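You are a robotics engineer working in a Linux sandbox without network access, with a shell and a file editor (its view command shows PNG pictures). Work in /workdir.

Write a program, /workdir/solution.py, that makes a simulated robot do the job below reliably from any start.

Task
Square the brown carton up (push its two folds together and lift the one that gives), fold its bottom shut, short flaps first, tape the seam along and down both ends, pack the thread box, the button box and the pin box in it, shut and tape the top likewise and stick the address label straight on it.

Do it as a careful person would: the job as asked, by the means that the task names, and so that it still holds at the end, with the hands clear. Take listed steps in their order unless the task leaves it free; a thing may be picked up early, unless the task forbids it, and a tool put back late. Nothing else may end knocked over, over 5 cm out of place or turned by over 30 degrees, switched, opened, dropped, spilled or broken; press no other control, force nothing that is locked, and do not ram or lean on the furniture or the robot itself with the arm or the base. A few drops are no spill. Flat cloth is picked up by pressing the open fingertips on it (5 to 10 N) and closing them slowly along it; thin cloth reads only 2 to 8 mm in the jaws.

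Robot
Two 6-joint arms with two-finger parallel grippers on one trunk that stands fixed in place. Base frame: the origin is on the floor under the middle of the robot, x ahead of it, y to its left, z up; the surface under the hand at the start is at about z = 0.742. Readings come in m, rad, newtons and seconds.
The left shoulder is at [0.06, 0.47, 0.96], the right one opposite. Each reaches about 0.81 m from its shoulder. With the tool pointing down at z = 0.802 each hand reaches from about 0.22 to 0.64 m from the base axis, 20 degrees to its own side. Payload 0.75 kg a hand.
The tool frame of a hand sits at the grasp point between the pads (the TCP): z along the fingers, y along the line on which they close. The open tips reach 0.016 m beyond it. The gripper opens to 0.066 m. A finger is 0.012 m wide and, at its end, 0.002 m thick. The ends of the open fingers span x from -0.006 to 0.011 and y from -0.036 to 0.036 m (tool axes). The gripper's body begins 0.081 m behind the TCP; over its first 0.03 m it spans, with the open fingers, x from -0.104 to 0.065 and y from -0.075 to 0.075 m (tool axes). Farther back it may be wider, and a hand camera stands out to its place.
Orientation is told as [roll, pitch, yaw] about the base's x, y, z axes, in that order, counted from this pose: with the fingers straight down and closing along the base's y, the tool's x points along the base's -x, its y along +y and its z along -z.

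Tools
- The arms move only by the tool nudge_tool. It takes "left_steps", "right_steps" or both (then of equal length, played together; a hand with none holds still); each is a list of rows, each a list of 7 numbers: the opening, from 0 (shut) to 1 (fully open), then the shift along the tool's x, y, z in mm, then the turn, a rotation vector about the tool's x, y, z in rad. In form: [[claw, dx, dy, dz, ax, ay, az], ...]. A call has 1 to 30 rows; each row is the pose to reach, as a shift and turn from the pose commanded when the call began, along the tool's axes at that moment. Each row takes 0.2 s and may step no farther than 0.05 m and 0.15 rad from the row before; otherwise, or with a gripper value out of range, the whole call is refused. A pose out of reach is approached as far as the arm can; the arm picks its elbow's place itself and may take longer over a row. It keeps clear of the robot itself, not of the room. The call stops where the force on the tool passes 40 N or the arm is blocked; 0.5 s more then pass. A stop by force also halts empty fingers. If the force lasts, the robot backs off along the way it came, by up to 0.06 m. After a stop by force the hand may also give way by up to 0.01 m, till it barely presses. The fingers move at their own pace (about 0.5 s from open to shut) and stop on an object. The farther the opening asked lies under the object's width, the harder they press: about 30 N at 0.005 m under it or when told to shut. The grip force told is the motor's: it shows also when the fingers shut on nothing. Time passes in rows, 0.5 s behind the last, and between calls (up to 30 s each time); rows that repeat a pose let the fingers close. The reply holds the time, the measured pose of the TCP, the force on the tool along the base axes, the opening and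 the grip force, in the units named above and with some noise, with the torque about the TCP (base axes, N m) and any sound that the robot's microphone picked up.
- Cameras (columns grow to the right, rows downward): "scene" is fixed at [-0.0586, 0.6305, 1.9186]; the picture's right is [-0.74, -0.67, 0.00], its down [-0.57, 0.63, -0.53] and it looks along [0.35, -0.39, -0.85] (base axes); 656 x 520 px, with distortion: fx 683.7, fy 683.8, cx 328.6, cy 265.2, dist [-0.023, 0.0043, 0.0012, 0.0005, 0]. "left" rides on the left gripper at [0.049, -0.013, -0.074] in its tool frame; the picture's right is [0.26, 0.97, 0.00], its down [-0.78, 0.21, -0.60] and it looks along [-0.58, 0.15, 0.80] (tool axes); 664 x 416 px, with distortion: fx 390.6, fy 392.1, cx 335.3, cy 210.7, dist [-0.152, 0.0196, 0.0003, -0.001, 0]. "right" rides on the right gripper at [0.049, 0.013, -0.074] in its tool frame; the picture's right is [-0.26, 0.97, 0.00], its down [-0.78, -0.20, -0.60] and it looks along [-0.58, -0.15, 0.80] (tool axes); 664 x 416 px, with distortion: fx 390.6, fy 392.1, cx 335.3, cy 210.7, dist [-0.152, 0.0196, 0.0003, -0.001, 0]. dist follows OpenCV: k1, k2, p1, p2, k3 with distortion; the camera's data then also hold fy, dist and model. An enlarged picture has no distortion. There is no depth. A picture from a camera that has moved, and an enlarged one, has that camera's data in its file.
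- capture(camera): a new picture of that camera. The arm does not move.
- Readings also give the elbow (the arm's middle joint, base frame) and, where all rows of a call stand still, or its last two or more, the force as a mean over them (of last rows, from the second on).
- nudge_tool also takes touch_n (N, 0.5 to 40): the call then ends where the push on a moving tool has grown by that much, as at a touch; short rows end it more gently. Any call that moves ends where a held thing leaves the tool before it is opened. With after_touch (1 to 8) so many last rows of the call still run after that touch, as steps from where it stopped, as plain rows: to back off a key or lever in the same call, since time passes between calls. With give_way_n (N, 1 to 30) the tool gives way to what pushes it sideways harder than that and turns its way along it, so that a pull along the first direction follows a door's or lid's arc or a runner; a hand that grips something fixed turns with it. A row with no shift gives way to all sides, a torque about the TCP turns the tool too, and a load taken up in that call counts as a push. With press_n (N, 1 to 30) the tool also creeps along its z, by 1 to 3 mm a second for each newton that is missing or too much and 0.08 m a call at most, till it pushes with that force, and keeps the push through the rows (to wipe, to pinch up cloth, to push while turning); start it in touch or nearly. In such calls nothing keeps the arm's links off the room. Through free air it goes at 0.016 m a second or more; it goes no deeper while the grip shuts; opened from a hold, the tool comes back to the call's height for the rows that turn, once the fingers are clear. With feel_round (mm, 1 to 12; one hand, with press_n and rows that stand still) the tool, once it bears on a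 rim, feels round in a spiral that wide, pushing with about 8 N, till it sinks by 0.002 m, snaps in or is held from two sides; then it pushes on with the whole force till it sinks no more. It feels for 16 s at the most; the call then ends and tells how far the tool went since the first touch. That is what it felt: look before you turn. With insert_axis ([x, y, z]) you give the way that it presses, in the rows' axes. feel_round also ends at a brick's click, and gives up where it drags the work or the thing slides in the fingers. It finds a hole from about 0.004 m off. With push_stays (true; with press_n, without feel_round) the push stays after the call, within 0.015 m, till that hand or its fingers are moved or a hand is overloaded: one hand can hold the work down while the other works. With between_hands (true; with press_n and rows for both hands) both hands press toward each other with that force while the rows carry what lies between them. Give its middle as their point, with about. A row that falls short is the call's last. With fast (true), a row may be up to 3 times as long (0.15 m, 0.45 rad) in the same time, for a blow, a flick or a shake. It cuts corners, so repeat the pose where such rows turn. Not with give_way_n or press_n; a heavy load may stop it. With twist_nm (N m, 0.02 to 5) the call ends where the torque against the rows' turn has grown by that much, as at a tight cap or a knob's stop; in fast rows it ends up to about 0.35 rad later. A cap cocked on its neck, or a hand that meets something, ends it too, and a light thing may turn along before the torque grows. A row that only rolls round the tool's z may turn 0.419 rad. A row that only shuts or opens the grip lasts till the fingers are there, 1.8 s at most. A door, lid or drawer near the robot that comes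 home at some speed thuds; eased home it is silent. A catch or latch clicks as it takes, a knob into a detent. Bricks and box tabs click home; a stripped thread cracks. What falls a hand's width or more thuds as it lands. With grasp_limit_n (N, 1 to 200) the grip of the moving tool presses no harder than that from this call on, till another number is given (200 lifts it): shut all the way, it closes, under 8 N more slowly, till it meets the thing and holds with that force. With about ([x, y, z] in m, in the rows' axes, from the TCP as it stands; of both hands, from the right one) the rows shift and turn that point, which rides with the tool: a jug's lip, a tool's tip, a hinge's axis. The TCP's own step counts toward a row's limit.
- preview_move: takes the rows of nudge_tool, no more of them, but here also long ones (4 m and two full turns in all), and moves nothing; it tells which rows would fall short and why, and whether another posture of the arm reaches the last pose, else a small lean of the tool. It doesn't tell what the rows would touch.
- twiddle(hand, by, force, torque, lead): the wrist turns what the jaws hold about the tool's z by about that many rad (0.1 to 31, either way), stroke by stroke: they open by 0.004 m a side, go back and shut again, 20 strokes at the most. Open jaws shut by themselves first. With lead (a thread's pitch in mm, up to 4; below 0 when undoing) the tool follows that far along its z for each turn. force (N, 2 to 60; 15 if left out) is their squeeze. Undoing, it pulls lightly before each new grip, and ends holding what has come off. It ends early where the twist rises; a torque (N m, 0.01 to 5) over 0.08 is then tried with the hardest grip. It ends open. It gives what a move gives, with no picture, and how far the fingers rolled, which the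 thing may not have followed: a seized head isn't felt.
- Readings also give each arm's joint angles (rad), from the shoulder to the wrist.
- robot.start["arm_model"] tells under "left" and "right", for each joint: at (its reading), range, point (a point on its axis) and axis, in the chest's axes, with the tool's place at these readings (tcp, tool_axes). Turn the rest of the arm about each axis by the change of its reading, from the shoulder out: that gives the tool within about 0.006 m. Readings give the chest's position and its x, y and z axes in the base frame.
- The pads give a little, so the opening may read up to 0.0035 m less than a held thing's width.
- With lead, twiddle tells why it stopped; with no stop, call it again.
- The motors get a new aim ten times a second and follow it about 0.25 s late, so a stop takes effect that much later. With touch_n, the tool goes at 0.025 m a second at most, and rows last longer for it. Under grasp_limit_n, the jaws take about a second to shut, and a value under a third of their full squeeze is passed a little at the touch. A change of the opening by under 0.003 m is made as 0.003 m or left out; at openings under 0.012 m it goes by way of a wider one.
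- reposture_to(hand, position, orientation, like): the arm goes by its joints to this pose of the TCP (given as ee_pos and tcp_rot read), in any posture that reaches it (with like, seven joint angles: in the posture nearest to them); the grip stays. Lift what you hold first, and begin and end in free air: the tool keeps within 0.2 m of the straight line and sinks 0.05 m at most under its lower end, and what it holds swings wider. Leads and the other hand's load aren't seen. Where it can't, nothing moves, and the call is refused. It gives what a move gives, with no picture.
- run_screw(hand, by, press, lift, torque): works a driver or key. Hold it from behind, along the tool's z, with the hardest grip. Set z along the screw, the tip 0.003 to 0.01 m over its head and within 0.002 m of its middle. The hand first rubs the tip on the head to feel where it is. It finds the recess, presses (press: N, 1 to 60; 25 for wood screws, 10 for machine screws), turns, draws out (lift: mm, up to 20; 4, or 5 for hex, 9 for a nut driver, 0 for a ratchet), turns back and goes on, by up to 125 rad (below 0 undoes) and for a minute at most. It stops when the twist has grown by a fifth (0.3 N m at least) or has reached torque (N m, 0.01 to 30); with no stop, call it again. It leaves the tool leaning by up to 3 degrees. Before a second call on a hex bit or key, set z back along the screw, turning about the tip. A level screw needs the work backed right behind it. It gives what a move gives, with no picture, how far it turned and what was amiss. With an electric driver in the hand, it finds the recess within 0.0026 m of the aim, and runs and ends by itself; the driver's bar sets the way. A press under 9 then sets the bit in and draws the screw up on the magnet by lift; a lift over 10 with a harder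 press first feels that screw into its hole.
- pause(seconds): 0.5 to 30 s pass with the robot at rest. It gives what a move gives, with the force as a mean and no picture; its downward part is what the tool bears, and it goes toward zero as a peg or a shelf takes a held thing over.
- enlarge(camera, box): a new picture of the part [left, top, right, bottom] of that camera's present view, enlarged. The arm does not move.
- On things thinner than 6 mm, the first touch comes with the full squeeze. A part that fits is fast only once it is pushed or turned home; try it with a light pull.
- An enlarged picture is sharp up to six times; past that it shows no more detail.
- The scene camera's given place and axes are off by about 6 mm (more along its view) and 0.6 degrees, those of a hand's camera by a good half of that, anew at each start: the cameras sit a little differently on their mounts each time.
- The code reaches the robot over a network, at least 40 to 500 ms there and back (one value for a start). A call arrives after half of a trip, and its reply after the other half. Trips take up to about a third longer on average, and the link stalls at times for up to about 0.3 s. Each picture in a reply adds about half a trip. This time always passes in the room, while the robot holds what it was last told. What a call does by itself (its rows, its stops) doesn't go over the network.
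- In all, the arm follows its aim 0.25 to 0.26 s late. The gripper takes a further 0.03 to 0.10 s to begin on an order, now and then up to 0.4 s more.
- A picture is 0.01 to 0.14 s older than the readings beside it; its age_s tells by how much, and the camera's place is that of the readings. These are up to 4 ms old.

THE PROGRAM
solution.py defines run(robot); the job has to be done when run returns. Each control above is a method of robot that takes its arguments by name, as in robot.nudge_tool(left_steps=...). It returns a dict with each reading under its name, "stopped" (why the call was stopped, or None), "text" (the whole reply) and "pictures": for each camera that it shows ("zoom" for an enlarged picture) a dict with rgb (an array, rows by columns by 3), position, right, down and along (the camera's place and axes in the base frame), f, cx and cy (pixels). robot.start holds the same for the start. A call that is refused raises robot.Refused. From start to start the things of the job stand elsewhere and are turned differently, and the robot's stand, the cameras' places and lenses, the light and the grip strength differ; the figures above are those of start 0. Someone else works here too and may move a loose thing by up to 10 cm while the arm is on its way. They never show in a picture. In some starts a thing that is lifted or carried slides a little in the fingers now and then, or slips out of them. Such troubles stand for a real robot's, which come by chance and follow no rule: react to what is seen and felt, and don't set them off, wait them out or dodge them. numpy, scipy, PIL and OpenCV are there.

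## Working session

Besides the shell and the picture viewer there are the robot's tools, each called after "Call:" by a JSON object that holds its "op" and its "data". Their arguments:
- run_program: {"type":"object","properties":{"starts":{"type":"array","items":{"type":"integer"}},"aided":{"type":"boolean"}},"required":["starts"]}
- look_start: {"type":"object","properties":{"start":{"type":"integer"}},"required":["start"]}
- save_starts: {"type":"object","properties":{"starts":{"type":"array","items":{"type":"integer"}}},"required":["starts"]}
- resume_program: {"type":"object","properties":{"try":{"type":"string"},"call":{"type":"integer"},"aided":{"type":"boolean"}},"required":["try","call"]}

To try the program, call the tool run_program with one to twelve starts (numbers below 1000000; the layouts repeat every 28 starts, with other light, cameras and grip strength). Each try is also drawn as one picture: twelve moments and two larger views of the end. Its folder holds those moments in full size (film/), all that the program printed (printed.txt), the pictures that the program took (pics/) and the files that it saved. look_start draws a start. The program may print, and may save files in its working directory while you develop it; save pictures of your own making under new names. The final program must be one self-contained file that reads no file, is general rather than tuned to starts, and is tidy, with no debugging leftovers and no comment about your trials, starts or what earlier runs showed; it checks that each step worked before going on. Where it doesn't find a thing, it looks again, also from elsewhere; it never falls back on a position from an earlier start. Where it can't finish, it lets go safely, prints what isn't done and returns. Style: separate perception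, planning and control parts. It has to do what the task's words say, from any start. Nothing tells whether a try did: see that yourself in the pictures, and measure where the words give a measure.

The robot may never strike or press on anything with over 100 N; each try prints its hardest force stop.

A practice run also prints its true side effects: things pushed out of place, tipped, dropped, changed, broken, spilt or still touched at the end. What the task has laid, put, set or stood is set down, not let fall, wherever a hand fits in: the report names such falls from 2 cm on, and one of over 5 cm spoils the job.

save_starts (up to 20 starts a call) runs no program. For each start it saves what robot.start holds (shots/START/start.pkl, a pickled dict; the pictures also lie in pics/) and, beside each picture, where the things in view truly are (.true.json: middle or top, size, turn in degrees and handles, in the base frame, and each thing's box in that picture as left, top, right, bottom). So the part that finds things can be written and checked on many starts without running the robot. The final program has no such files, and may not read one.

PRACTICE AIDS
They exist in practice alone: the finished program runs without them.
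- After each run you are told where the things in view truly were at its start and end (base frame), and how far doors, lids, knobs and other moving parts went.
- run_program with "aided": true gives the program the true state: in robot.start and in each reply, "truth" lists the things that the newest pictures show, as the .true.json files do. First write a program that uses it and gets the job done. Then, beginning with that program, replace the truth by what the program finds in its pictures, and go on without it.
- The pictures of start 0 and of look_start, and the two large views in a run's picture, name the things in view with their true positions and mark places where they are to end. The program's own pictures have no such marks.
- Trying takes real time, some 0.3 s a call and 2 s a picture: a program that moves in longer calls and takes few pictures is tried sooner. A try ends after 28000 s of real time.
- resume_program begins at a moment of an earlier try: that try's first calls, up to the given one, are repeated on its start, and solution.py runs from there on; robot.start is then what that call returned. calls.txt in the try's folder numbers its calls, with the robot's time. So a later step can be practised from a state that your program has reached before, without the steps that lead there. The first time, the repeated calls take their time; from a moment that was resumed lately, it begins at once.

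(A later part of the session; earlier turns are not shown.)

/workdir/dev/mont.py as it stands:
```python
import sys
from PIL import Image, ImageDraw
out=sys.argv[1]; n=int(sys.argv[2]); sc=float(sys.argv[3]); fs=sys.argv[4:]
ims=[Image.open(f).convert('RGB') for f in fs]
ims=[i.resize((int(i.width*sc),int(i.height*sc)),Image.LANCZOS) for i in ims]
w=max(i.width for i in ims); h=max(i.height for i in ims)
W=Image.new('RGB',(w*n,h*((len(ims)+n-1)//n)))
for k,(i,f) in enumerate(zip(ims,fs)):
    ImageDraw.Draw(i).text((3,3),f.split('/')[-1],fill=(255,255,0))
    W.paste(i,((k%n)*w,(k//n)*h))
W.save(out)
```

View /workdir/view/a.png

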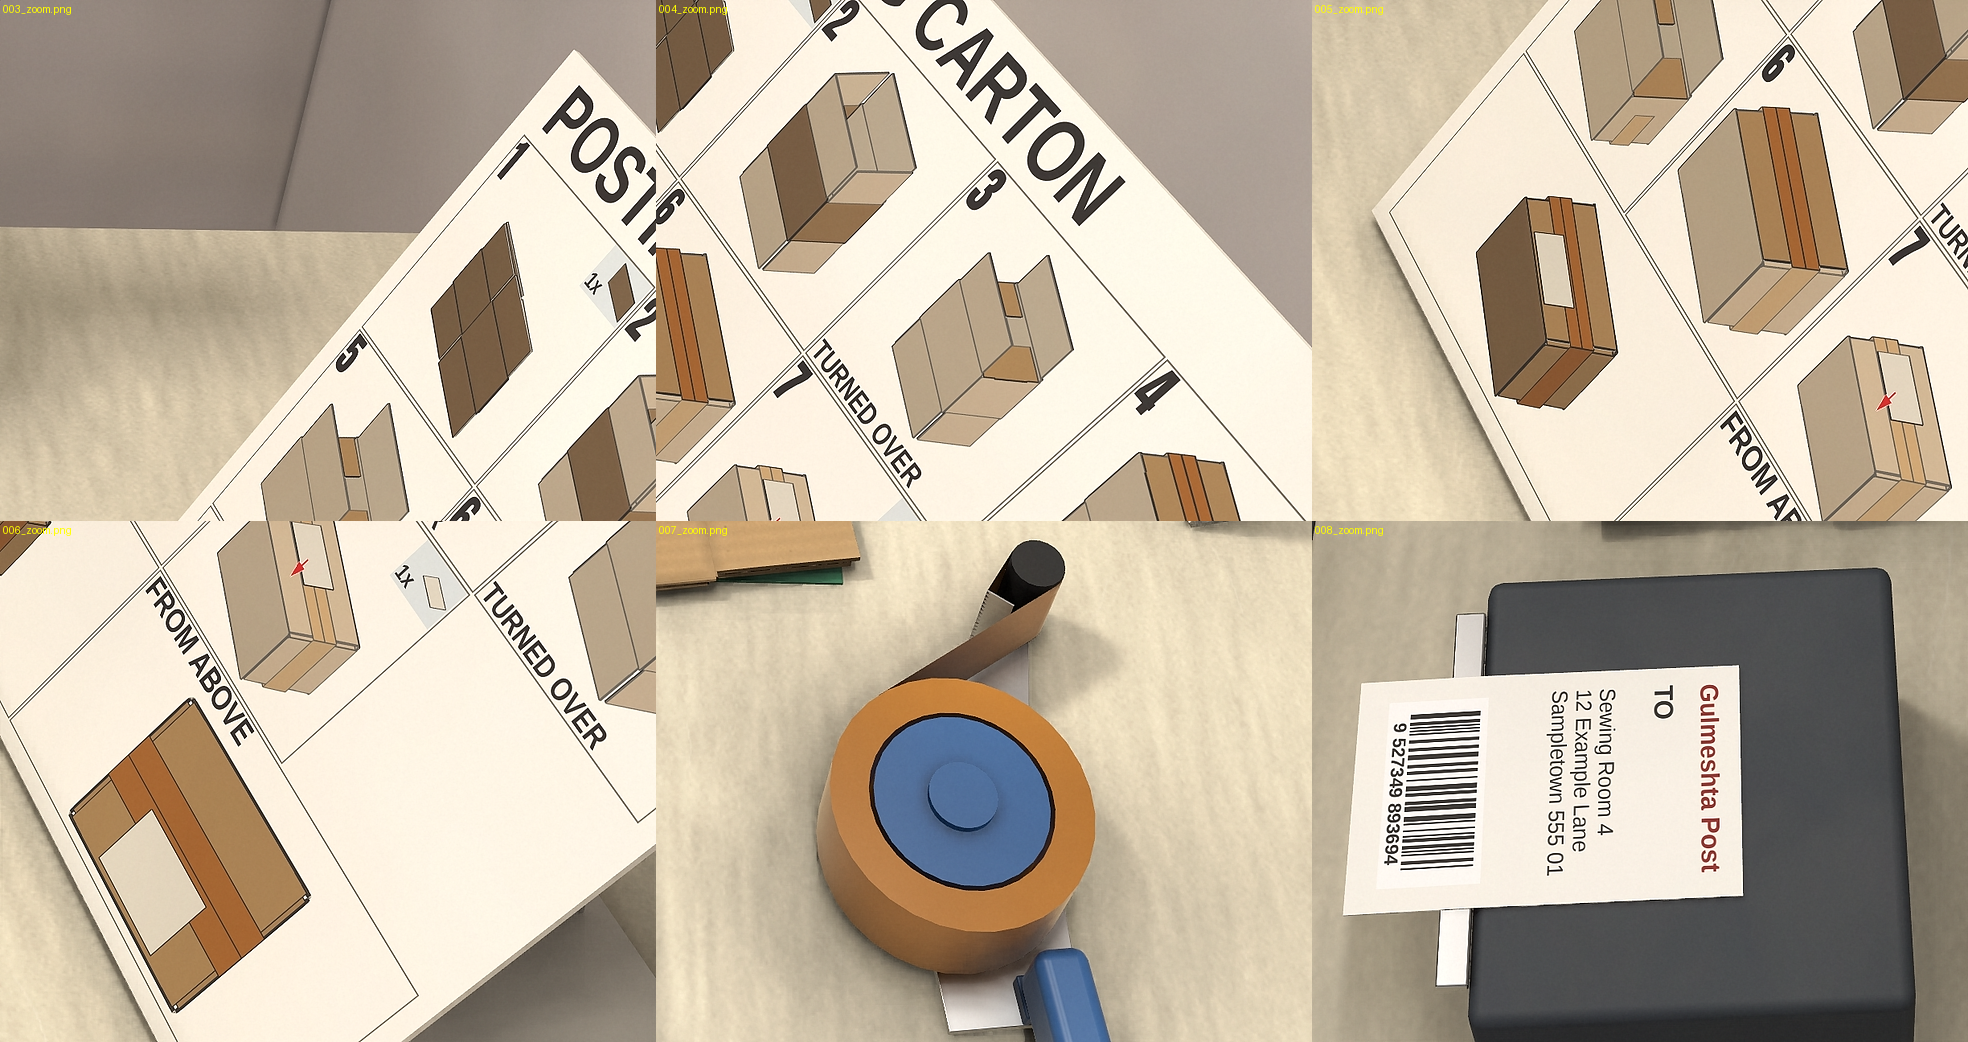

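```bash
cd /workdir && cat > dev/lib.py <<'E'
import numpy as np, pickle, os, sys
from scipy.spatial.transform import Rotation as Rot
np.set_printoptions(precision=4,suppress=True,linewidth=200)
A=np.array
R0=np.diag([-1.,1,-1])
def unit(v): v=A(v,float); return v/np.linalg.norm(v)
def rv(v): return Rot.from_rotvec(v).as_matrix()
def lg(R): return Rot.from_matrix(R).as_rotvec()
def Rz(a): return rv([0,0,np.radians(a)])
def Rx(a): return rv([np.radians(a),0,0])
def Ry(a): return rv([0,np.radians(a),0])
def from_rpy(r): return Rot.from_euler('xyz',r).as_matrix()@R0
def to_rpy(R): return Rot.from_matrix(R@R0).as_euler('xyz')
def ori(head,tilt,roll=0):
    """tool leaning by tilt from straight down, tip toward heading head; roll about own z"""
    return Rz(head)@Ry(-tilt)@R0@Rz(roll)
def zy(z,y):
    z=unit(z); y=unit(A(y,float)-z*np.dot(y,z)); return np.column_stack([np.cross(y,z),y,z])
SH={'left':A([.06,.47,.96]),'right':A([.06,-.47,.96])}
def ik(side,p,R):
    w=A(p)-0.2*R[:,2]-SH[side]; az=np.arctan2(w[1],w[0]); r=np.hypot(w[0],w[1]); d=np.hypot(r,w[2])
    if d>0.6055: return None
    a=np.arctan2(r,w[2])-np.arccos((0.3058**2+d*d-.09)/(2*.3058*d))
    f=np.arctan2(r-.3058*np.sin(a),w[2]-.3058*np.cos(a))
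    q1=a-.196; q3=f-q1
    F=rv([0,0,az])@rv([0,f,0]); M=F.T@R
    q4,q5,q6=Rot.from_matrix(M).as_euler('ZYZ')
    return A([az,q1,q3,q4,q5,q6]),d
class Bot:
    def __init__(s,robot,state=None):
        s.r=robot; s.last=robot.start; s.n=0
        if state: s.cmd,s.grip,s.n=pickle.load(open(state,'rb'))
        else:
            s.cmd={h:(A(s.last[h+'_ee_pos']),R0.copy()) for h in SH}; s.grip={h:1. for h in SH}
    def save(s,name):
        pickle.dump((s.cmd,s.grip,s.n),open(name+'.pkl','wb')); print('CKPT',name,'call',s.n)
    def call(s,name,**k):
        r=getattr(s.r,name)(**k); s.n+=1
        if 'left_ee_pos' in r: s.last=r
        return r
    def pose(s,h): return A(s.last[h+'_ee_pos']),from_rpy(s.last[h+'_tcp_rot'])
    def force(s,h): return A(s.last[h+'_contact_force'])
    def go(s,left=None,right=None,v=0.03,w=0.12,hold=0,**opt):
        """left/right: list of (p,R[,grip]) waypoints of equal length"""
        W={h:(x if isinstance(x,list) else [x]) for h,x in (('left',left),('right',right)) if x is not None}
        cur={h:(*s.cmd[h],s.grip[h]) for h in W}; path={h:[] for h in W}
        for i in range(len(next(iter(W.values())))):
            n=1; nx={}
            for h in W:
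                t=W[h][i]; p=cur[h][0] if t[0] is None else A(t[0],float); R=cur[h][1] if t[1] is None else t[1]
                nx[h]=(p,R,t[2] if len(t)>2 else cur[h][2])
                n=max(n,int(np.ceil(np.linalg.norm(p-cur[h][0])/v-1e-6)),int(np.ceil(np.linalg.norm(lg(cur[h][1].T@R))/w-1e-6)))
            for h in W:
                (p0,Ra,g0),(p1,Rb,g1)=cur[h],nx[h]; d=lg(Ra.T@Rb)
                path[h]+=[(p0+(p1-p0)*k/n,Ra@rv(d*k/n),g1) for k in range(1,n+1)]
            cur=nx
        for h in W: path[h]+=[path[h][-1]]*hold
        N=len(path[h]); k=int(np.ceil(N/30)); m=int(np.ceil(N/k))
        for a in range(0,N,m):
            kw=dict(opt); before={h:s.pose(h) for h in W}
            for h in W:
                p0,Ra=s.cmd[h]
                kw[h+'_steps']=[[float(g),*map(float,1000*Ra.T@(p-p0)),*map(float,lg(Ra.T@R))] for p,R,g in path[h][a:a+m]]
            r=s.call('nudge_tool',**kw)
            extra=[l for l in r['text'].split('\n') if not l.startswith(('left_','right_','time_s','chest','left joints','right joints'))]
            if extra: print('   !',s.n,extra)
            for h in W:
                p,R,g=path[h][a:a+m][-1]; s.grip[h]=g
                if r['stopped']:
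                    off=s.cmd[h][0]-before[h][0]; s.cmd[h]=(s.pose(h)[0]+np.clip(off,-.006,.006),min(path[h],key=lambda t:np.linalg.norm(lg(t[1].T@s.pose(h)[1])))[1])
                else: s.cmd[h]=(p,R)
            if r['stopped']: return r
        return r
    def settle(s,n=2,**T):
        for i in range(n):
            s.go(**{h:(s.cmd[h][0]+p-s.pose(h)[0],R@s.pose(h)[1].T@s.cmd[h][1]) for h,(p,R) in T.items()})
    def show(s,tag=''):
        o=f'[{s.n}] {tag} '
        for h in SH:
            p,R=s.pose(h); o+=f"{h[0]} p{p} e{np.round((p-s.cmd[h][0])*1000).astype(int)} r{np.round(np.degrees(lg(R@s.cmd[h][1].T)),1)} F{s.force(h)} g{s.last[h+'_grip_width']} | "
        print(o)
    def truth(s): return {t['name']:t for t in s.last.get('truth',[])}
    def cap(s,c='scene'):
        r=s.call('capture',camera=c); s.last=dict(s.last,truth=r.get('truth',[])); return r['pictures'][c]
    def zoom(s,p,rad,c='scene',cam=None):
        cam=cam or s.scene; d=A(p)-cam['position']; z=d@cam['along']; u=cam['f']*(d@cam['right'])/z+cam['cx']; v=cam['f']*(d@cam['down'])/z+cam['cy']; k=cam['f']*rad/z
        H,Wd=cam['rgb'].shape[:2]
        r=s.call('enlarge',camera=c,box=[int(max(0,u-k*1.25)),int(max(0,v-k)),int(min(Wd,u+k*1.25)),int(min(H,v+k))]); s.last=dict(s.last,truth=r.get('truth',[])); return r['pictures']['zoom']
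    def angles(s):
        T=s.truth(); o=' '.join(f"{''.join(w[0] if w!='back' else 'K' for w in n.split()[2:])}={t['now']:.0f}" for n,t in sorted(T.items()) if 'now' in t)
        c=T.get('brown carton'); print('     ',o, (c['centre'],c['yaw'],c['tilt']) if c else '')
def tip(p,R,d=0.016): return A(p,float)-d*R[:,2]
E
cat > solution.py <<'E'
import sys; sys.path.insert(0,'/workdir/dev')
from lib import *
def run(robot):
    b=Bot(robot); b.scene=robot.start['pictures']['scene']
    T=b.truth(); c=T['brown carton']; C=A(c['centre']); C[2]=.742; u=Rz(c['yaw'])[:,0]; Z=A([0,0,1.])
    Af=C-.1*u; B=C+.1*u; Cf=C+.24*u
    RL=ori(c['yaw'],40); RR=ori(c['yaw']+180,40)
    pl=tip(Af-.02*u,RL); pr=tip(Cf+.02*u,RR)
    print(ik('left',pl,RL),ik('right',pr,RR))
    b.go(left=(pl+.1*Z,RL,0),right=(pr+.12*Z,RR,0)); b.show('above')
    b.go(left=(pl+.03*Z,RL),right=(pr+.03*Z,RR)); b.show('low')
    b.settle(left=(pl+.03*Z,RL),right=(pr+.03*Z,RR)); b.show('settled')
    b.zoom(C+.07*u,.25); b.angles(); b.cap('left'); b.cap('right')
    b.save('above')
    for h in SH:
        for i in range(9):
            b.go(**{h:(b.cmd[h][0]-.005*Z,None)}); b.show('down')
    b.zoom(C+.07*u,.25); b.angles()
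E
```

```text
(no output)
```

Call:
{"op": "run_program", "data": {"starts": [4], "aided": true}}

```text
start 4: the program ran to its end; ended at 24 s after 26 calls; force stops 2, the hardest at 42 N; side effects: pc label feed is still touched; picture: runs/004_start4/film.png
truly, at the start (base frame, m): brown carton middle [0.466, 0.036, 0.744], turned -82.0 degrees; thread box middle [0.488, 0.397, 0.757], turned 72.0 degrees; brown carton inside top [0.424, 0.031, 0.815], turned -82.0 degrees; button box middle [0.475, 0.237, 0.756], turned 97.0 degrees; pin box middle [0.607, 0.308, 0.753], turned 127.0 degrees; address label middle [0.385, -0.329, 0.815], turned -86.0 degrees; brown carton back bottom flap middle [0.401, -0.113, 0.753], turned to 0.0 degrees (shut 90.0, open 0.0); brown carton front bottom flap middle [0.383, 0.025, 0.744], turned to 0.0 degrees (shut 90.0, open 0.0); brown carton left bottom flap middle [0.383, 0.056, 0.75], turned to 0.0 degrees (shut 90.0, open 0.0); brown carton right bottom flap middle [0.409, -0.143, 0.746], turned to -0.0 degrees (shut 90.0, open 0.0); brown carton back wall middle [0.484, -0.102, 0.753], turned to 178.0 degrees (shut 90.0, open 0.0); brown carton left wall middle [0.462, 0.066, 0.75], turned to 2.0 degrees (shut 90.0, open 0.0); brown carton right wall middle [0.488, -0.132, 0.746], turned to 2.0 degrees (shut 90.0, open 0.0); brown carton back top flap middle [0.568, -0.091, 0.753], turned to 0.0 degrees (shut 90.0, open 0.0); brown carton left top flap middle [0.541, 0.077, 0.75], turned to 0.0 degrees (shut 90.0, open 0.0); brown carton front top flap middle [0.549, 0.047, 0.744], turned to 0.0 degrees (shut 90.0, open 0.0)
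truly, at the end (base frame, m): brown carton middle [0.466, 0.036, 0.744], turned -82.0 degrees; thread box middle [0.488, 0.397, 0.757], turned 72.0 degrees; brown carton inside top [0.424, 0.031, 0.815], turned -82.0 degrees; button box middle [0.475, 0.237, 0.756], turned 97.0 degrees; pin box middle [0.607, 0.308, 0.753], turned 127.0 degrees; address label middle [0.385, -0.329, 0.815], turned -86.0 degrees; brown carton left wall middle [0.462, 0.066, 0.75], turned to 2.0 degrees (shut 90.0, open 0.0); brown carton right wall middle [0.488, -0.132, 0.746], turned to 2.0 degrees (shut 90.0, open 0.0); brown carton left bottom flap middle [0.383, 0.056, 0.75], turned to 0.0 degrees (shut 90.0, open 0.0); label feeder middle [0.418, -0.327, 0.777], turned -86.0 degrees; brown carton right top flap middle [0.568, -0.122, 0.746], turned to -0.0 degrees (shut 90.0, open 0.0); brown carton left top flap middle [0.541, 0.077, 0.75], turned to 0.0 degrees (shut 90.0, open 0.0); brown carton right bottom flap middle [0.409, -0.143, 0.746], turned to -0.0 degrees (shut 90.0, open 0.0); brown carton back wall middle [0.484, -0.102, 0.753], turned to 178.0 degrees (shut 90.0, open 0.0); brown carton front bottom flap middle [0.383, 0.025, 0.744], turned to 0.0 degrees (shut 90.0, open 0.0); brown carton back top flap middle [0.568, -0.091, 0.753], turned to 0.0 degrees (shut 90.0, open 0.0)
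truly, parts that move: brown carton back bottom flap turns from 90 (shut) to 0 (open) degrees: 0 at the start, 0 to 0 on the way, 0 at the end; brown carton front bottom flap turns from 90 (shut) to 0 (open) degrees: 0 at the start, 0 to 0 on the way, 0 at the end; brown carton left bottom flap turns from 90 (shut) to 0 (open) degrees: 0 at the start, 0 to 0 on the way, 0 at the end; brown carton right bottom flap turns from 90 (shut) to 0 (open) degrees: -0 at the start, -0 to -0 on the way, -0 at the end; brown carton back wall turns from 90 (shut) to 0 (open) degrees: 178 at the start, 178 to 178 on the way, 178 at the end; brown carton left wall turns from 90 (shut) to 0 (open) degrees: 2 at the start, 2 to 2 on the way, 2 at the end; brown carton right wall turns from 90 (shut) to 0 (open) degrees: 2 at the start, 2 to 2 on the way, 2 at the end; brown carton back top flap turns from 90 (shut) to 0 (open) degrees: 0 at the start, 0 to 0 on the way, 0 at the end
rdest at 42 N']
[16] down l p[0.4475 0.1637 0.7668] e[ 1  1 21] r[-1.6  0.3 -0.3] F[-19.8  15.9  30.4] g0.0 | r p[ 0.5028 -0.2311  0.7822] e[0 1 5] r[-0.   0.1  0.3] F[-5.1 -0.9  0.7] g0.0 | 
   ! 17 ['stops so far: 1, the hardest at 42 N']
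[17] down l p[0.4475 0.1637 0.7668] e[ 1  1 21] r[-1.6  0.3 -0.3] F[-19.1  16.4  29.4] g0.0 | r p[ 0.5028 -0.231   0.7817] e[0 1 9] r[ 0.  -0.1  0.6] F[-3.8 -1.6  4.7] g0.0 | 
   ! 18 ['stops so far: 1, the hardest at 42 N']
[18] down l p[0.4475 0.1637 0.7668] e[ 1  1 21] r[-1.6  0.3 -0.3] F[-19.7  15.   28.9] g0.0 | r p[ 0.5018 -0.2312  0.7756] e[-1  0  8] r[0.  0.2 0.6] F[-7.3 -1.1  3.8] g0.0 | 
   ! 19 ['stops so far: 1, the hardest at 42 N']
[19] down l p[0.4475 0.1637 0.7668] e[ 1  1 21] r[-1.7  0.4 -0.3] F[-19.2  15.9  30. ] g0.0 | r p[ 0.5014 -0.2311  0.7706] e[-2  1  8] r[-0.   0.4  0.6] F[-8.4 -3.2  5.1] g0.0 | 
   ! 20 ['stops so far: 1, the hardest at 42 N']
[20] down l p[0.4477 0.1638 0.7666] e[ 1  1 21] r[-1.6  0.3 -0.3] F[-18.4  15.4  28.2] g0.0 | r p[ 0.5022 -0.232   0.7687] e[-1  0 11] r[ 0.   0.8 -0.1] F[-13.4  -4.9  11. ] g0.0 | 
   ! 21 ['stops so far: 1, the hardest at 42 N']
[21] down l p[0.4479 0.1638 0.7665] e[ 2  1 20] r[-1.7  0.3 -0.3] F[-16.6  15.3  28.6] g0.0 | r p[ 0.5032 -0.233   0.7676] e[ 0 -1 15] r[ 0.1  1.6 -1.2] F[-16.3  -7.4  17.4] g0.0 | 
   ! 22 ['stops so far: 1, the hardest at 42 N']
[22] down l p[0.4481 0.1638 0.7664] e[ 2  1 20] r[-1.7  0.3 -0.3] F[-16.6  14.2  26.5] g0.0 | r p[ 0.5039 -0.2332  0.7675] e[ 1 -2 20] r[ 0.2  1.9 -1.7] F[-21.7 -10.   25.8] g0.0 | 
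   ! 23 ['stops so far: 2, the hardest at 42 N', 'stopped in row 1 (right hand): the force on the tool passed its limit at 40 N (the readings are from after the stop); the commanded pose is now the measured one']
[23] down l p[0.4479 0.1637 0.767 ] e[ 2  1 21] r[-1.8  0.3 -0.3] F[0.9 0.6 1.5] g0.0 | r p[ 0.5035 -0.2331  0.7679] e[ 1 -2  6] r[ 0.4  2.5 -2.2] F[-5.3 -2.1  3.5] g0.0 | 
   ! 24 ['stops so far: 2, the hardest at 42 N']
[24] down l p[0.4478 0.1637 0.767 ] e[ 2  1 21] r[-1.7  0.4 -0.4] F[-1.7  1.3  1.7] g0.0 | r p[ 0.5035 -0.233   0.768 ] e[ 1 -1 11] r[ 0.4  2.5 -2.2] F[-10.1  -3.4   9. ] g0.0 | 
   ! 25 ['stops so far: 2, the hardest at 42 N']
[25] down l p[0.4478 0.1637 0.767 ] e[ 2  1 21] r[-1.7  0.4 -0.4] F[-0.5  0.6  0.4] g0.0 | r p[ 0.5041 -0.2329  0.7681] e[ 1 -1 16] r[ 0.6  2.6 -2.4] F[-10.7  -4.8  14.6] g0.0 | 
      Ktf=0 Kw=178 fbf=0 lbf=0 ltf=0 lw=2 rbf=-0 rtf=-0 rw=2 ([0.466, 0.036, 0.744], -82.0, 0)
```

```bash
cd /workdir && R=runs/004_start4; head -22 $R/printed.txt | cut -c1-330; ls $R/pics; python3 dev/mont.py view/a.png 2 1 $R/pics/*_zoom.png $R/pics/00[1-9]_left.png $R/pics/00[1-9]_right.png
```

```text
(array([-0.4477,  0.6934,  1.8339, -1.2967,  0.5893,  2.1   ]), np.float64(0.4137768613663512)) (array([ 0.2361,  0.8298,  1.5215,  0.9067,  0.9484, -2.0853]), np.float64(0.47757651649605226))
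[1] above l p[0.4452 0.1692 0.8535] e[-3  4 -1] r[0.8 0.7 0.1] F[-8.3  4.7  2.2] g0.0 | r p[ 0.5017 -0.2335  0.8771] e[-2 -2  3] r[-0.2  0.5  0. ] F[-10.2  -2.    0.2] g0.0 | 
[2] low l p[0.4481 0.1661 0.7888] e[0 1 5] r[ 0.4  0.4 -0.1] F[0.3 0.6 3.8] g0.0 | r p[ 0.5036 -0.2321  0.7914] e[0 0 7] r[0.2 0.2 0.4] F[ 0.6 -0.2  3.5] g0.0 | 
[4] settled l p[0.4479 0.1647 0.7829] e[1 1 4] r[ 0.6  0.2 -0.4] F[-3.2  1.5  3.1] g0.0 | r p[ 0.5031 -0.2313  0.7828] e[0 0 5] r[-0.   0.1  0.2] F[-3.7 -0.7  3.7] g0.0 | 
      Ktf=0 Kw=178 fbf=0 lbf=0 ltf=0 lw=2 rbf=-0 rtf=-0 rw=2 ([0.466, 0.036, 0.744], -82.0, 0)
CKPT above call 7
[8] down l p[0.4463 0.1647 0.7766] e[0 1 2] r[ 0.5  0.6 -0.4] F[-1.9  1.6  4.3] g0.0 | r p[ 0.503  -0.2312  0.7826] e[0 0 5] r[-0.   0.1  0.2] F[-4.4  0.1  3.2] g0.0 | 
[9] down l p[0.4457 0.1648 0.7724] e[-1  1  3] r[ 0.5  0.6 -0.5] F[-1.5  2.1  3.2] g0.0 | r p[ 0.5029 -0.2312  0.7825] e[0 0 5] r[-0.   0.1  0.3] F[-3.8 -0.7  2.1] g0.0 | 
[10] down l p[0.4451 0.165  0.767 ] e[-2  1  3] r[ 0.4  0.7 -0.4] F[-2.9  1.5  4.5] g0.0 | r p[ 0.5029 -0.2312  0.7824] e[0 0 5] r[-0.   0.1  0.3] F[-3.6 -0.7  2.5] g0.0 | 
[11] down l p[0.4457 0.1645 0.7669] e[-1  1  8] r[ 0.2  0.6 -0.4] F[-7.9  7.2 14.9] g0.0 | r p[ 0.5028 -0.2312  0.7823] e[0 0 5] r[-0.   0.1  0.3] F[-3.2 -1.1  2.7] g0.0 | 
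[12] down l p[0.446  0.1646 0.7667] e[-1  1 12] r[-0.1  0.7 -0.3] F[-15.4  14.   25.1] g0.0 | r p[ 0.5027 -0.2312  0.7822] e[0 0 5] r[-0.1  0.1  0.2] F[-3.2 -1.2  3. ] g0.0 | 
   ! 13 ['stops so far: 1, the hardest at 42 N', 'stopped in row 1 (left hand): the force on the tool passed its limit at 42 N (the readings are from after the stop); the commanded pose is now the measured one']
[13] down l p[0.4456 0.1635 0.767 ] e[-1  1  6] r[-0.6  0.6 -0.5] F[-0.8  1.1  0.7] g0.0 | r p[ 0.5027 -0.2312  0.7821] e[0 0 5] r[-0.1  0.2  0.3] F[-6.2 -0.1  1.1] g0.0 | 
   ! 14 ['stops so far: 1, the hardest at 42 N']
[14] down l p[0.4463 0.1635 0.767 ] e[ 0  1 11] r[-0.8  0.3 -0.5] F[-6.3  3.3  9. ] g0.0 | r p[ 0.5027 -0.2311  0.7821] e[0 1 5] r[-0.   0.1  0.3] F[-5.3 -0.8  1.3] g0.0 | 
   ! 15 ['stops so far: 1, the hardest at 42 N']
[15] down l p[0.447  0.1637 0.7669] e[ 1  1 16] r[-1.2  0.3 -0.3] F[-13.5  10.3  20.3] g0.0 | r p[ 0.5028 -0.2311  0.7822] e[0 1 5] r[-0.   0.1  0.3] F[-4.7 -1.9  0.6] g0.0 | 
   ! 16 ['stops so far: 1, the hardest at 42 N']
[16] down l p[0.4475 0.1637 0.7668] e[ 1  1 21] r[-1.6  0.3 -0.3] F[-19.8  15.9  30.4] g0.0 | r p[ 0.5028 -0.2311  0.7822] e[0 1 5] r[-0.   0.1  0.3] F[-5.1 -0.9  0.7] g0.0 | 
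   ! 17 ['stops so far: 1, the hardest at 42 N']
[17] down l p[0.4475 0.1637 0.7668] e[ 1  1 21] r[-1.6  0.3 -0.3] F[-19.1  16.4  29.4] g0.0 | r p[ 0.5028 -0.231   0.7817] e[0 1 9] r[ 0.  -0.1  0.6] F[-3.8 -1.6  4.7] g0.0 | 
   ! 18 ['stops so far: 1, the hardest at 42 N']
000_left.json
000_left.png
000_right.json
000_right.png
000_scene.json
000_scene.png
006_zoom.json
006_zoom.png
007_left.json
007_left.png
008_right.json
008_right.png
030_zoom.json
030_zoom.png
```

View /workdir/view/a.png

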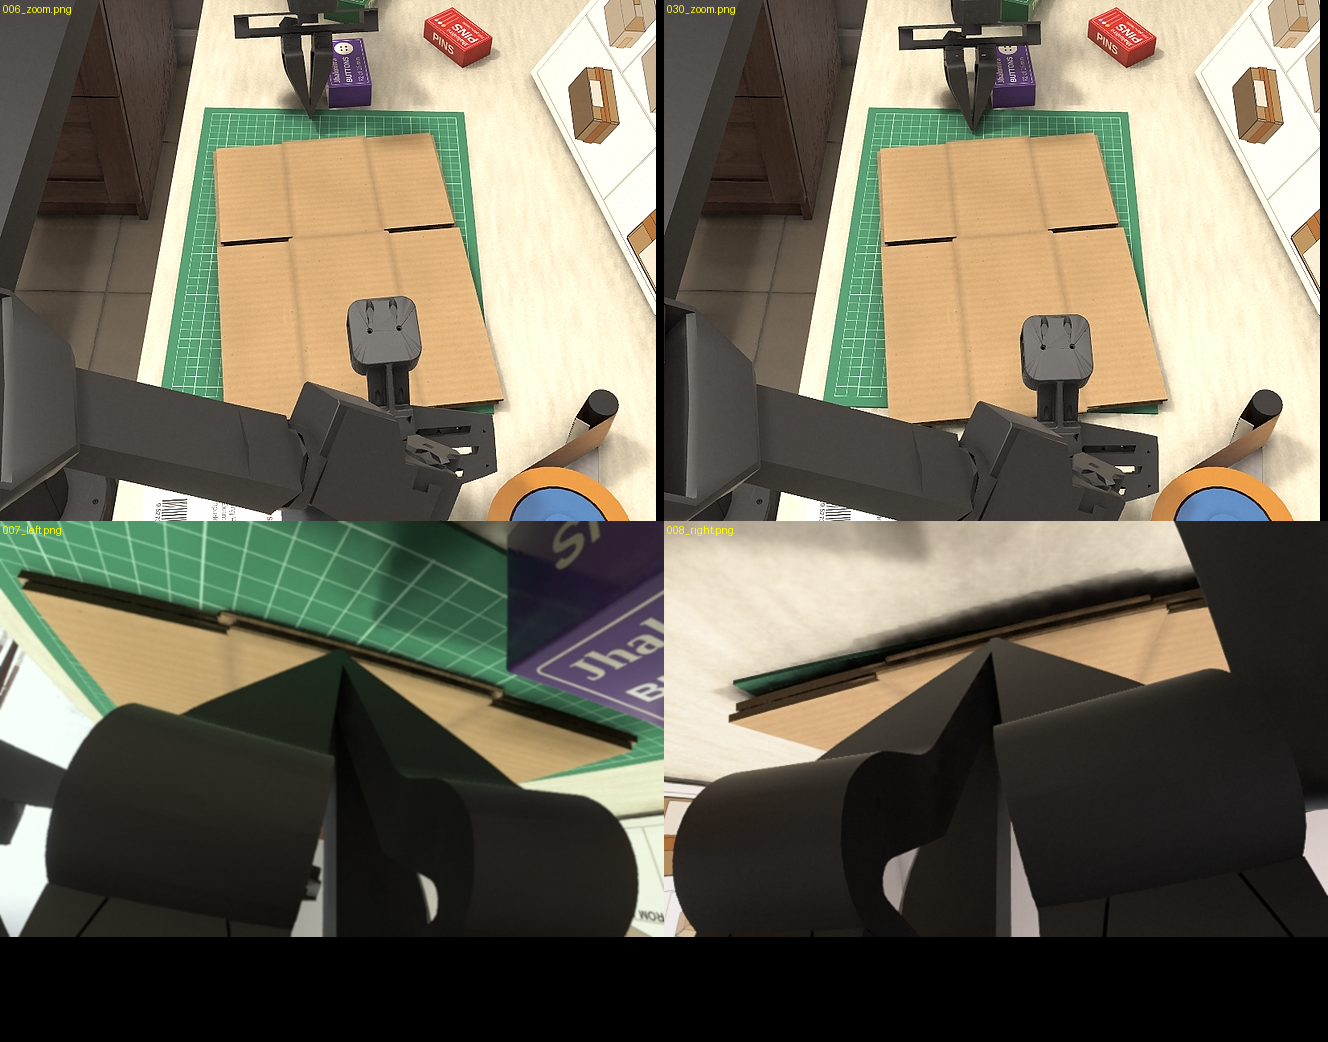

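```bash
cd /workdir && python3 - <<'E'
s=open('dev/lib.py').read()
s=s.replace("""                    off=s.cmd[h][0]-before[h][0]; s.cmd[h]=(s.pose(h)[0]+np.clip(off,-.006,.006),min(path[h],key=lambda t:np.linalg.norm(lg(t[1].T@s.pose(h)[1])))[1])
                else: s.cmd[h]=(p,R)
""","""                    s.cmd[h]=s.pose(h)
                else: s.cmd[h]=(p,R)
            if 'commanded pose is now the measured' in r['text']: s.cmd={h:s.pose(h) for h in SH}
""").replace("'left joints','right joints'))]","'left joints','right joints','stops so far'))]")
s=s.replace("""        o=f'[{s.n}] {tag} '
        for h in SH:""","""        o=f'[{s.n}] {tag} '
        for h in hs or SH:""").replace("def show(s,tag=''):","def show(s,tag='',*hs):")
open('dev/lib.py','w').write(s)
E
cat > solution.py <<'E'
import sys; sys.path.insert(0,'/workdir/dev')
from lib import *
def run(robot):
    b=Bot(robot); b.scene=robot.start['pictures']['scene']
    T=b.truth(); c=T['brown carton']; C=A(c['centre']); C[2]=.742; u=Rz(c['yaw'])[:,0]; Z=A([0,0,1.])
    # gripper portraits
    cam=b.scene; P=A([.48,-.05,1.0]); d=unit(P-cam['position']); x=cam['right']; y=np.cross(d,x)
    b.go(right=(A([.3,-.4,1.0]),R0))
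    for Rr,g in ((zy(x,d),0),(zy(x,y),0),(zy(x,y),1)):
        b.go(left=(P+.06*x,Rr,g),hold=2); b.show('portrait','left'); print(b.pose('left')[1].tolist()); b.zoom(P-.03*x,.12)
    Af=C-.1*u; B=C+.1*u; Cf=C+.24*u
    RL=ori(c['yaw'],30); RR=ori(c['yaw']+180,10)
    pl=tip(Af-.02*u,RL); pr=tip(Cf+.02*u,RR)
    b.go(left=(pl+.1*Z,RL,0),right=(pr+.15*Z,RR,0)); b.show('above')
    b.go(left=(pl+.03*Z,RL),right=(pr+.03*Z,RR)); b.show('low')
    for h in SH:
        b.go(**{h:(b.cmd[h][0]-.04*Z,None)},touch_n=5,v=.004); b.show('touch',h)
        b.go(**{h:(b.cmd[h][0]+.001*Z,None)}); b.show('after',h)
    b.save('down')
    for i in range(8):
        b.go(left=(b.cmd['left'][0]+.004*u,None),right=(b.cmd['right'][0]-.004*u,None)); b.show('in'); b.angles()
    b.zoom(C+.07*u,.25); b.angles()
    for i in range(10):
        b.go(right=(b.cmd['right'][0]+.008*Z-.002*u,None)); b.show('up'); b.angles()
    b.zoom(C+.07*u,.25); b.angles()
E
cat > dev/last.sh <<'E'
ls -d /workdir/runs/* | tail -1
E
```

```text
(no output)
```

Call:
{"op": "run_program", "data": {"starts": [4], "aided": true}}

```text
start 4: the program ran to its end; ended at 37 s after 33 calls; force stops 0; side effects: none; picture: runs/005_start4/film.png
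truly, at the start (base frame, m): brown carton middle [0.466, 0.036, 0.744], turned -82.0 degrees; thread box middle [0.488, 0.397, 0.757], turned 72.0 degrees; brown carton inside top [0.424, 0.031, 0.815], turned -82.0 degrees; button box middle [0.475, 0.237, 0.756], turned 97.0 degrees; pin box middle [0.607, 0.308, 0.753], turned 127.0 degrees; address label middle [0.385, -0.329, 0.815], turned -86.0 degrees; brown carton back bottom flap middle [0.401, -0.113, 0.753], turned to 0.0 degrees (shut 90.0, open 0.0); brown carton front bottom flap middle [0.383, 0.025, 0.744], turned to 0.0 degrees (shut 90.0, open 0.0); brown carton left bottom flap middle [0.383, 0.056, 0.75], turned to 0.0 degrees (shut 90.0, open 0.0); brown carton right bottom flap middle [0.409, -0.143, 0.746], turned to -0.0 degrees (shut 90.0, open 0.0); brown carton back wall middle [0.484, -0.102, 0.753], turned to 178.0 degrees (shut 90.0, open 0.0); brown carton left wall middle [0.462, 0.066, 0.75], turned to 2.0 degrees (shut 90.0, open 0.0); brown carton right wall middle [0.488, -0.132, 0.746], turned to 2.0 degrees (shut 90.0, open 0.0); brown carton back top flap middle [0.568, -0.091, 0.753], turned to 0.0 degrees (shut 90.0, open 0.0); brown carton left top flap middle [0.541, 0.077, 0.75], turned to 0.0 degrees (shut 90.0, open 0.0); brown carton front top flap middle [0.549, 0.047, 0.744], turned to 0.0 degrees (shut 90.0, open 0.0)
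truly, at the end (base frame, m): brown carton middle [0.466, 0.036, 0.744], turned -82.0 degrees; thread box middle [0.488, 0.397, 0.757], turned 72.0 degrees; brown carton inside top [0.424, 0.031, 0.815], turned -82.0 degrees; button box middle [0.475, 0.237, 0.756], turned 97.0 degrees; pin box middle [0.607, 0.308, 0.753], turned 127.0 degrees; address label middle [0.385, -0.329, 0.815], turned -86.0 degrees; label feeder middle [0.418, -0.327, 0.777], turned -86.0 degrees; brown carton back top flap middle [0.568, -0.091, 0.753], turned to 0.0 degrees (shut 90.0, open 0.0); brown carton back wall middle [0.484, -0.102, 0.753], turned to 178.0 degrees (shut 90.0, open 0.0); brown carton right top flap middle [0.568, -0.122, 0.746], turned to -0.0 degrees (shut 90.0, open 0.0); brown carton right wall middle [0.488, -0.132, 0.746], turned to 2.0 degrees (shut 90.0, open 0.0); brown carton back bottom flap middle [0.401, -0.113, 0.753], turned to 0.0 degrees (shut 90.0, open 0.0); brown carton front top flap middle [0.549, 0.047, 0.744], turned to 0.0 degrees (shut 90.0, open 0.0); brown carton left top flap middle [0.541, 0.077, 0.75], turned to 0.0 degrees (shut 90.0, open 0.0); brown carton left wall middle [0.462, 0.066, 0.75], turned to 2.0 degrees (shut 90.0, open 0.0); brown carton right bottom flap middle [0.409, -0.143, 0.746], turned to -0.0 degrees (shut 90.0, open 0.0)
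truly, parts that move: brown carton back bottom flap turns from 90 (shut) to 0 (open) degrees: 0 at the start, 0 to 0 on the way, 0 at the end; brown carton front bottom flap turns from 90 (shut) to 0 (open) degrees: 0 at the start, 0 to 0 on the way, 0 at the end; brown carton left bottom flap turns from 90 (shut) to 0 (open) degrees: 0 at the start, 0 to 0 on the way, 0 at the end; brown carton right bottom flap turns from 90 (shut) to 0 (open) degrees: -0 at the start, -0 to -0 on the way, -0 at the end; brown carton back wall turns from 90 (shut) to 0 (open) degrees: 178 at the start, 178 to 178 on the way, 178 at the end; brown carton left wall turns from 90 (shut) to 0 (open) degrees: 2 at the start, 2 to 2 on the way, 2 at the end; brown carton right wall turns from 90 (shut) to 0 (open) degrees: 2 at the start, 2 to 2 on the way, 2 at the end; brown carton back top flap turns from 90 (shut) to 0 (open) degrees: 0 at the start, 0 to 0 on the way, 0 at the end
 177] r[ -7.8   6.9 -90.2] F[-6.1 -1.4 -1.8] g0.0 | 
      Kbf=0 Ktf=0 Kw=178 ftf=0 ltf=0 lw=2 rbf=-0 rtf=-0 rw=2 ([0.466, 0.036, 0.744], -82.0, 0)
[25] up l p[ 0.5398 -0.0478  1.0201] e[-7 28 21] r[-2.  -0.8 -0.9] F[-2.8  5.5  6.7] g0.0 | r p[ 0.3434 -0.3819  0.9492] e[-154 -195  176] r[ -7.9   6.9 -90.1] F[-4.8 -0.5 -3.3] g0.0 | 
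      Kbf=0 Ktf=0 Kw=178 ftf=0 ltf=0 lw=2 rbf=-0 rtf=-0 rw=2 ([0.466, 0.036, 0.744], -82.0, 0)
[26] up l p[ 0.5398 -0.0478  1.02  ] e[-7 28 21] r[-1.9 -0.8 -0.9] F[-3.9  5.9  7.1] g0.0 | r p[ 0.3466 -0.3814  0.957 ] e[-150 -197  176] r[ -7.9   7.  -90.1] F[-5.2 -1.1 -2.6] g0.0 | 
      Kbf=0 Ktf=0 Kw=178 ftf=0 ltf=0 lw=2 rbf=-0 rtf=-0 rw=2 ([0.466, 0.036, 0.744], -82.0, 0)
[27] up l p[ 0.5398 -0.0479  1.0198] e[-7 27 21] r[-1.9 -0.8 -0.9] F[-3.   5.6  7.3] g0.0 | r p[ 0.3498 -0.3812  0.965 ] e[-147 -199  176] r[ -7.8   6.9 -90.1] F[-6.2 -1.3 -3.3] g0.0 | 
      Kbf=0 Ktf=0 Kw=178 ftf=0 ltf=0 lw=2 rbf=-0 rtf=-0 rw=2 ([0.466, 0.036, 0.744], -82.0, 0)
[28] up l p[ 0.5397 -0.0479  1.0197] e[-7 27 21] r[-1.9 -0.8 -0.9] F[-4.4  6.9  6.1] g0.0 | r p[ 0.3531 -0.38    0.9727] e[-143 -199  176] r[ -7.7   7.  -90.1] F[-7.4 -0.9 -2.4] g0.0 | 
      Kbf=0 Ktf=0 Kw=178 ftf=0 ltf=0 lw=2 rbf=-0 rtf=-0 rw=2 ([0.466, 0.036, 0.744], -82.0, 0)
[29] up l p[ 0.5397 -0.0479  1.0194] e[-7 27 21] r[-1.9 -0.7 -0.9] F[-7.  11.4  6.2] g0.0 | r p[ 0.3568 -0.3795  0.9807] e[-139 -201  176] r[ -7.7   7.  -90.1] F[-6.5 -1.3 -2.2] g0.0 | 
      Kbf=0 Ktf=0 Kw=178 ftf=0 ltf=0 lw=2 rbf=-0 rtf=-0 rw=2 ([0.466, 0.036, 0.744], -82.0, 0)
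[30] up l p[ 0.5397 -0.048   1.02  ] e[-7 27 21] r[-1.7 -0.8 -0.9] F[-11.6  22.4   7.7] g0.0 | r p[ 0.3608 -0.3797  0.9869] e[-135 -203  174] r[ -7.8   6.9 -90.1] F[-7.1 -2.  -2.1] g0.0 | 
      Kbf=0 Ktf=0 Kw=178 ftf=0 ltf=0 lw=2 rbf=-0 rtf=-0 rw=2 ([0.466, 0.036, 0.744], -82.0, 0)
[31] up l p[ 0.5396 -0.048   1.0203] e[-7 27 21] r[-1.8 -0.8 -1. ] F[-12.7  21.9   7.5] g0.0 | r p[ 0.3637 -0.3791  0.9942] e[-132 -204  173] r[ -7.8   6.9 -90.1] F[-7.8 -1.8 -3. ] g0.0 | 
      Kbf=0 Ktf=0 Kw=178 ftf=0 ltf=0 lw=2 rbf=-0 rtf=-0 rw=2 ([0.466, 0.036, 0.744], -82.0, 0)
[32] up l p[ 0.5396 -0.0481  1.0205] e[-7 27 22] r[-1.8 -0.8 -1. ] F[-10.3  20.8   8.1] g0.0 | r p[ 0.3666 -0.3803  1.0026] e[-129 -208  174] r[ -7.9   6.9 -90.2] F[-7.4 -2.6 -4.2] g0.0 | 
      Kbf=0 Ktf=0 Kw=178 ftf=0 ltf=0 lw=2 rbf=-0 rtf=-0 rw=2 ([0.466, 0.036, 0.744], -82.0, 0)
      Kbf=0 Ktf=0 Kw=178 ftf=0 ltf=0 lw=2 rbf=-0 rtf=-0 rw=2 ([0.466, 0.036, 0.744], -82.0, 0)
```

```bash
cd /workdir && R=runs/005_start4; head -16 $R/printed.txt | cut -c1-420; python3 dev/mont.py view/a.png 2 1 $(ls $R/pics/*_zoom.png | head -4)
```

```text
[2] portrait l p[ 0.5419 -0.0503  0.9938] e[ 2 -1 -6] r[ 0.7  0.9 -0. ] F[-10.2  20.9   1.7] g0.0 | 
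[[-0.004366814738301583, -0.019587101041507238, 0.9997986179235453], [-0.6425158229439911, 0.7661752299740279, 0.012203861718791231], [-0.7662599742878701, -0.6423331397701939, -0.015930767631143317]]
   ! 4 ['left hand out of reach, approached as far as the arm can: row 7 (row 7: joint 6 at its end (1 is at the shoulder); short by 0.001 m and 0.122 rad)']
[4] portrait l p[ 0.5421 -0.0505  0.9946] e[ 2 -1 -5] r[54.9  1.4 -0.4] F[-10.4  20.3   3.2] g0.0 | 
[[0.007952595011915087, -0.015808930580507363, 0.9998434047121965], [-0.9693726710468321, 0.24532084565431667, 0.011589103286318791], [-0.24546564089523099, -0.969313035299408, -0.013373807929751014]]
[6] portrait l p[ 0.5421 -0.0505  0.9945] e[ 2 -1 -5] r[54.9  1.4 -0.4] F[-3.7  7.   2.3] g0.066 | 
[[0.007952595011915087, -0.015808930580507363, 0.9998434047121965], [-0.9693726710468321, 0.24532084565431667, 0.011589103286318791], [-0.24546564089523099, -0.969313035299408, -0.013373807929751014]]
   ! 8 ['left hand out of reach, approached as far as the arm can: row 2 (row 2: joint 2, 6 at its end (1 is at the shoulder); short by 0.013 m and 0.122 rad)']
[8] above l p[ 0.5405 -0.043   1.0155] e[  92 -206  160] r[-109.1   10.6  107. ] F[-10.2  20.8   8.2] g0.0 | r p[ 0.3123 -0.3879  0.9971] e[-190 -164   89] r[ -8.5   7.2 -90.3] F[-5.7 -2.2 -0.7] g0.0 | 
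   ! 9 ['left hand out of reach, approached as far as the arm can: row 1 (row 1: joint 2, 6 at its end (1 is at the shoulder); short by 0.017 m and 0.0 rad)']
[9] low l p[ 0.5406 -0.0429  1.0178] e[  92 -206  232] r[-109.3   10.7  106.9] F[-14.   28.1   9.7] g0.0 | r p[ 0.3109 -0.388   0.9731] e[-192 -164  185] r[ -7.8   6.9 -90.3] F[0.  0.2 4.7] g0.0 | 
   ! 10 ['left hand out of reach, approached as far as the arm can: row 2 (row 2: joint 2, 6 at its end (1 is at the shoulder); short by 0.006 m and 0.0 rad)', "stopped in row 3 (left hand): the force on the tool changed by as much as was asked; the commanded pose now lies on the row's line, as far along as the tool got"]
[10] touch l p[ 0.5423 -0.0437  0.9978] e[0 0 0] r[0. 0. 0.] F[  6.8 -11.5  -1. ] g0.0 | 
[11] after l p[ 0.5426 -0.0435  1.0053] e[0 0 7] r[-0.8 -0.3 -0. ] F[-7.9 15.8  2.1] g0.0 | 
[12] touch r p[ 0.3056 -0.3878  0.9356] e[-197 -164  188] r[ -7.4   6.8 -90.2] F[-0.4 -0.3  4. ] g0.0 | 
[13] after r p[ 0.3054 -0.3877  0.9354] e[-197 -163  187] r[ -7.4   6.8 -90.2] F[-0.6 -0.5  2. ] g0.0 | 
```

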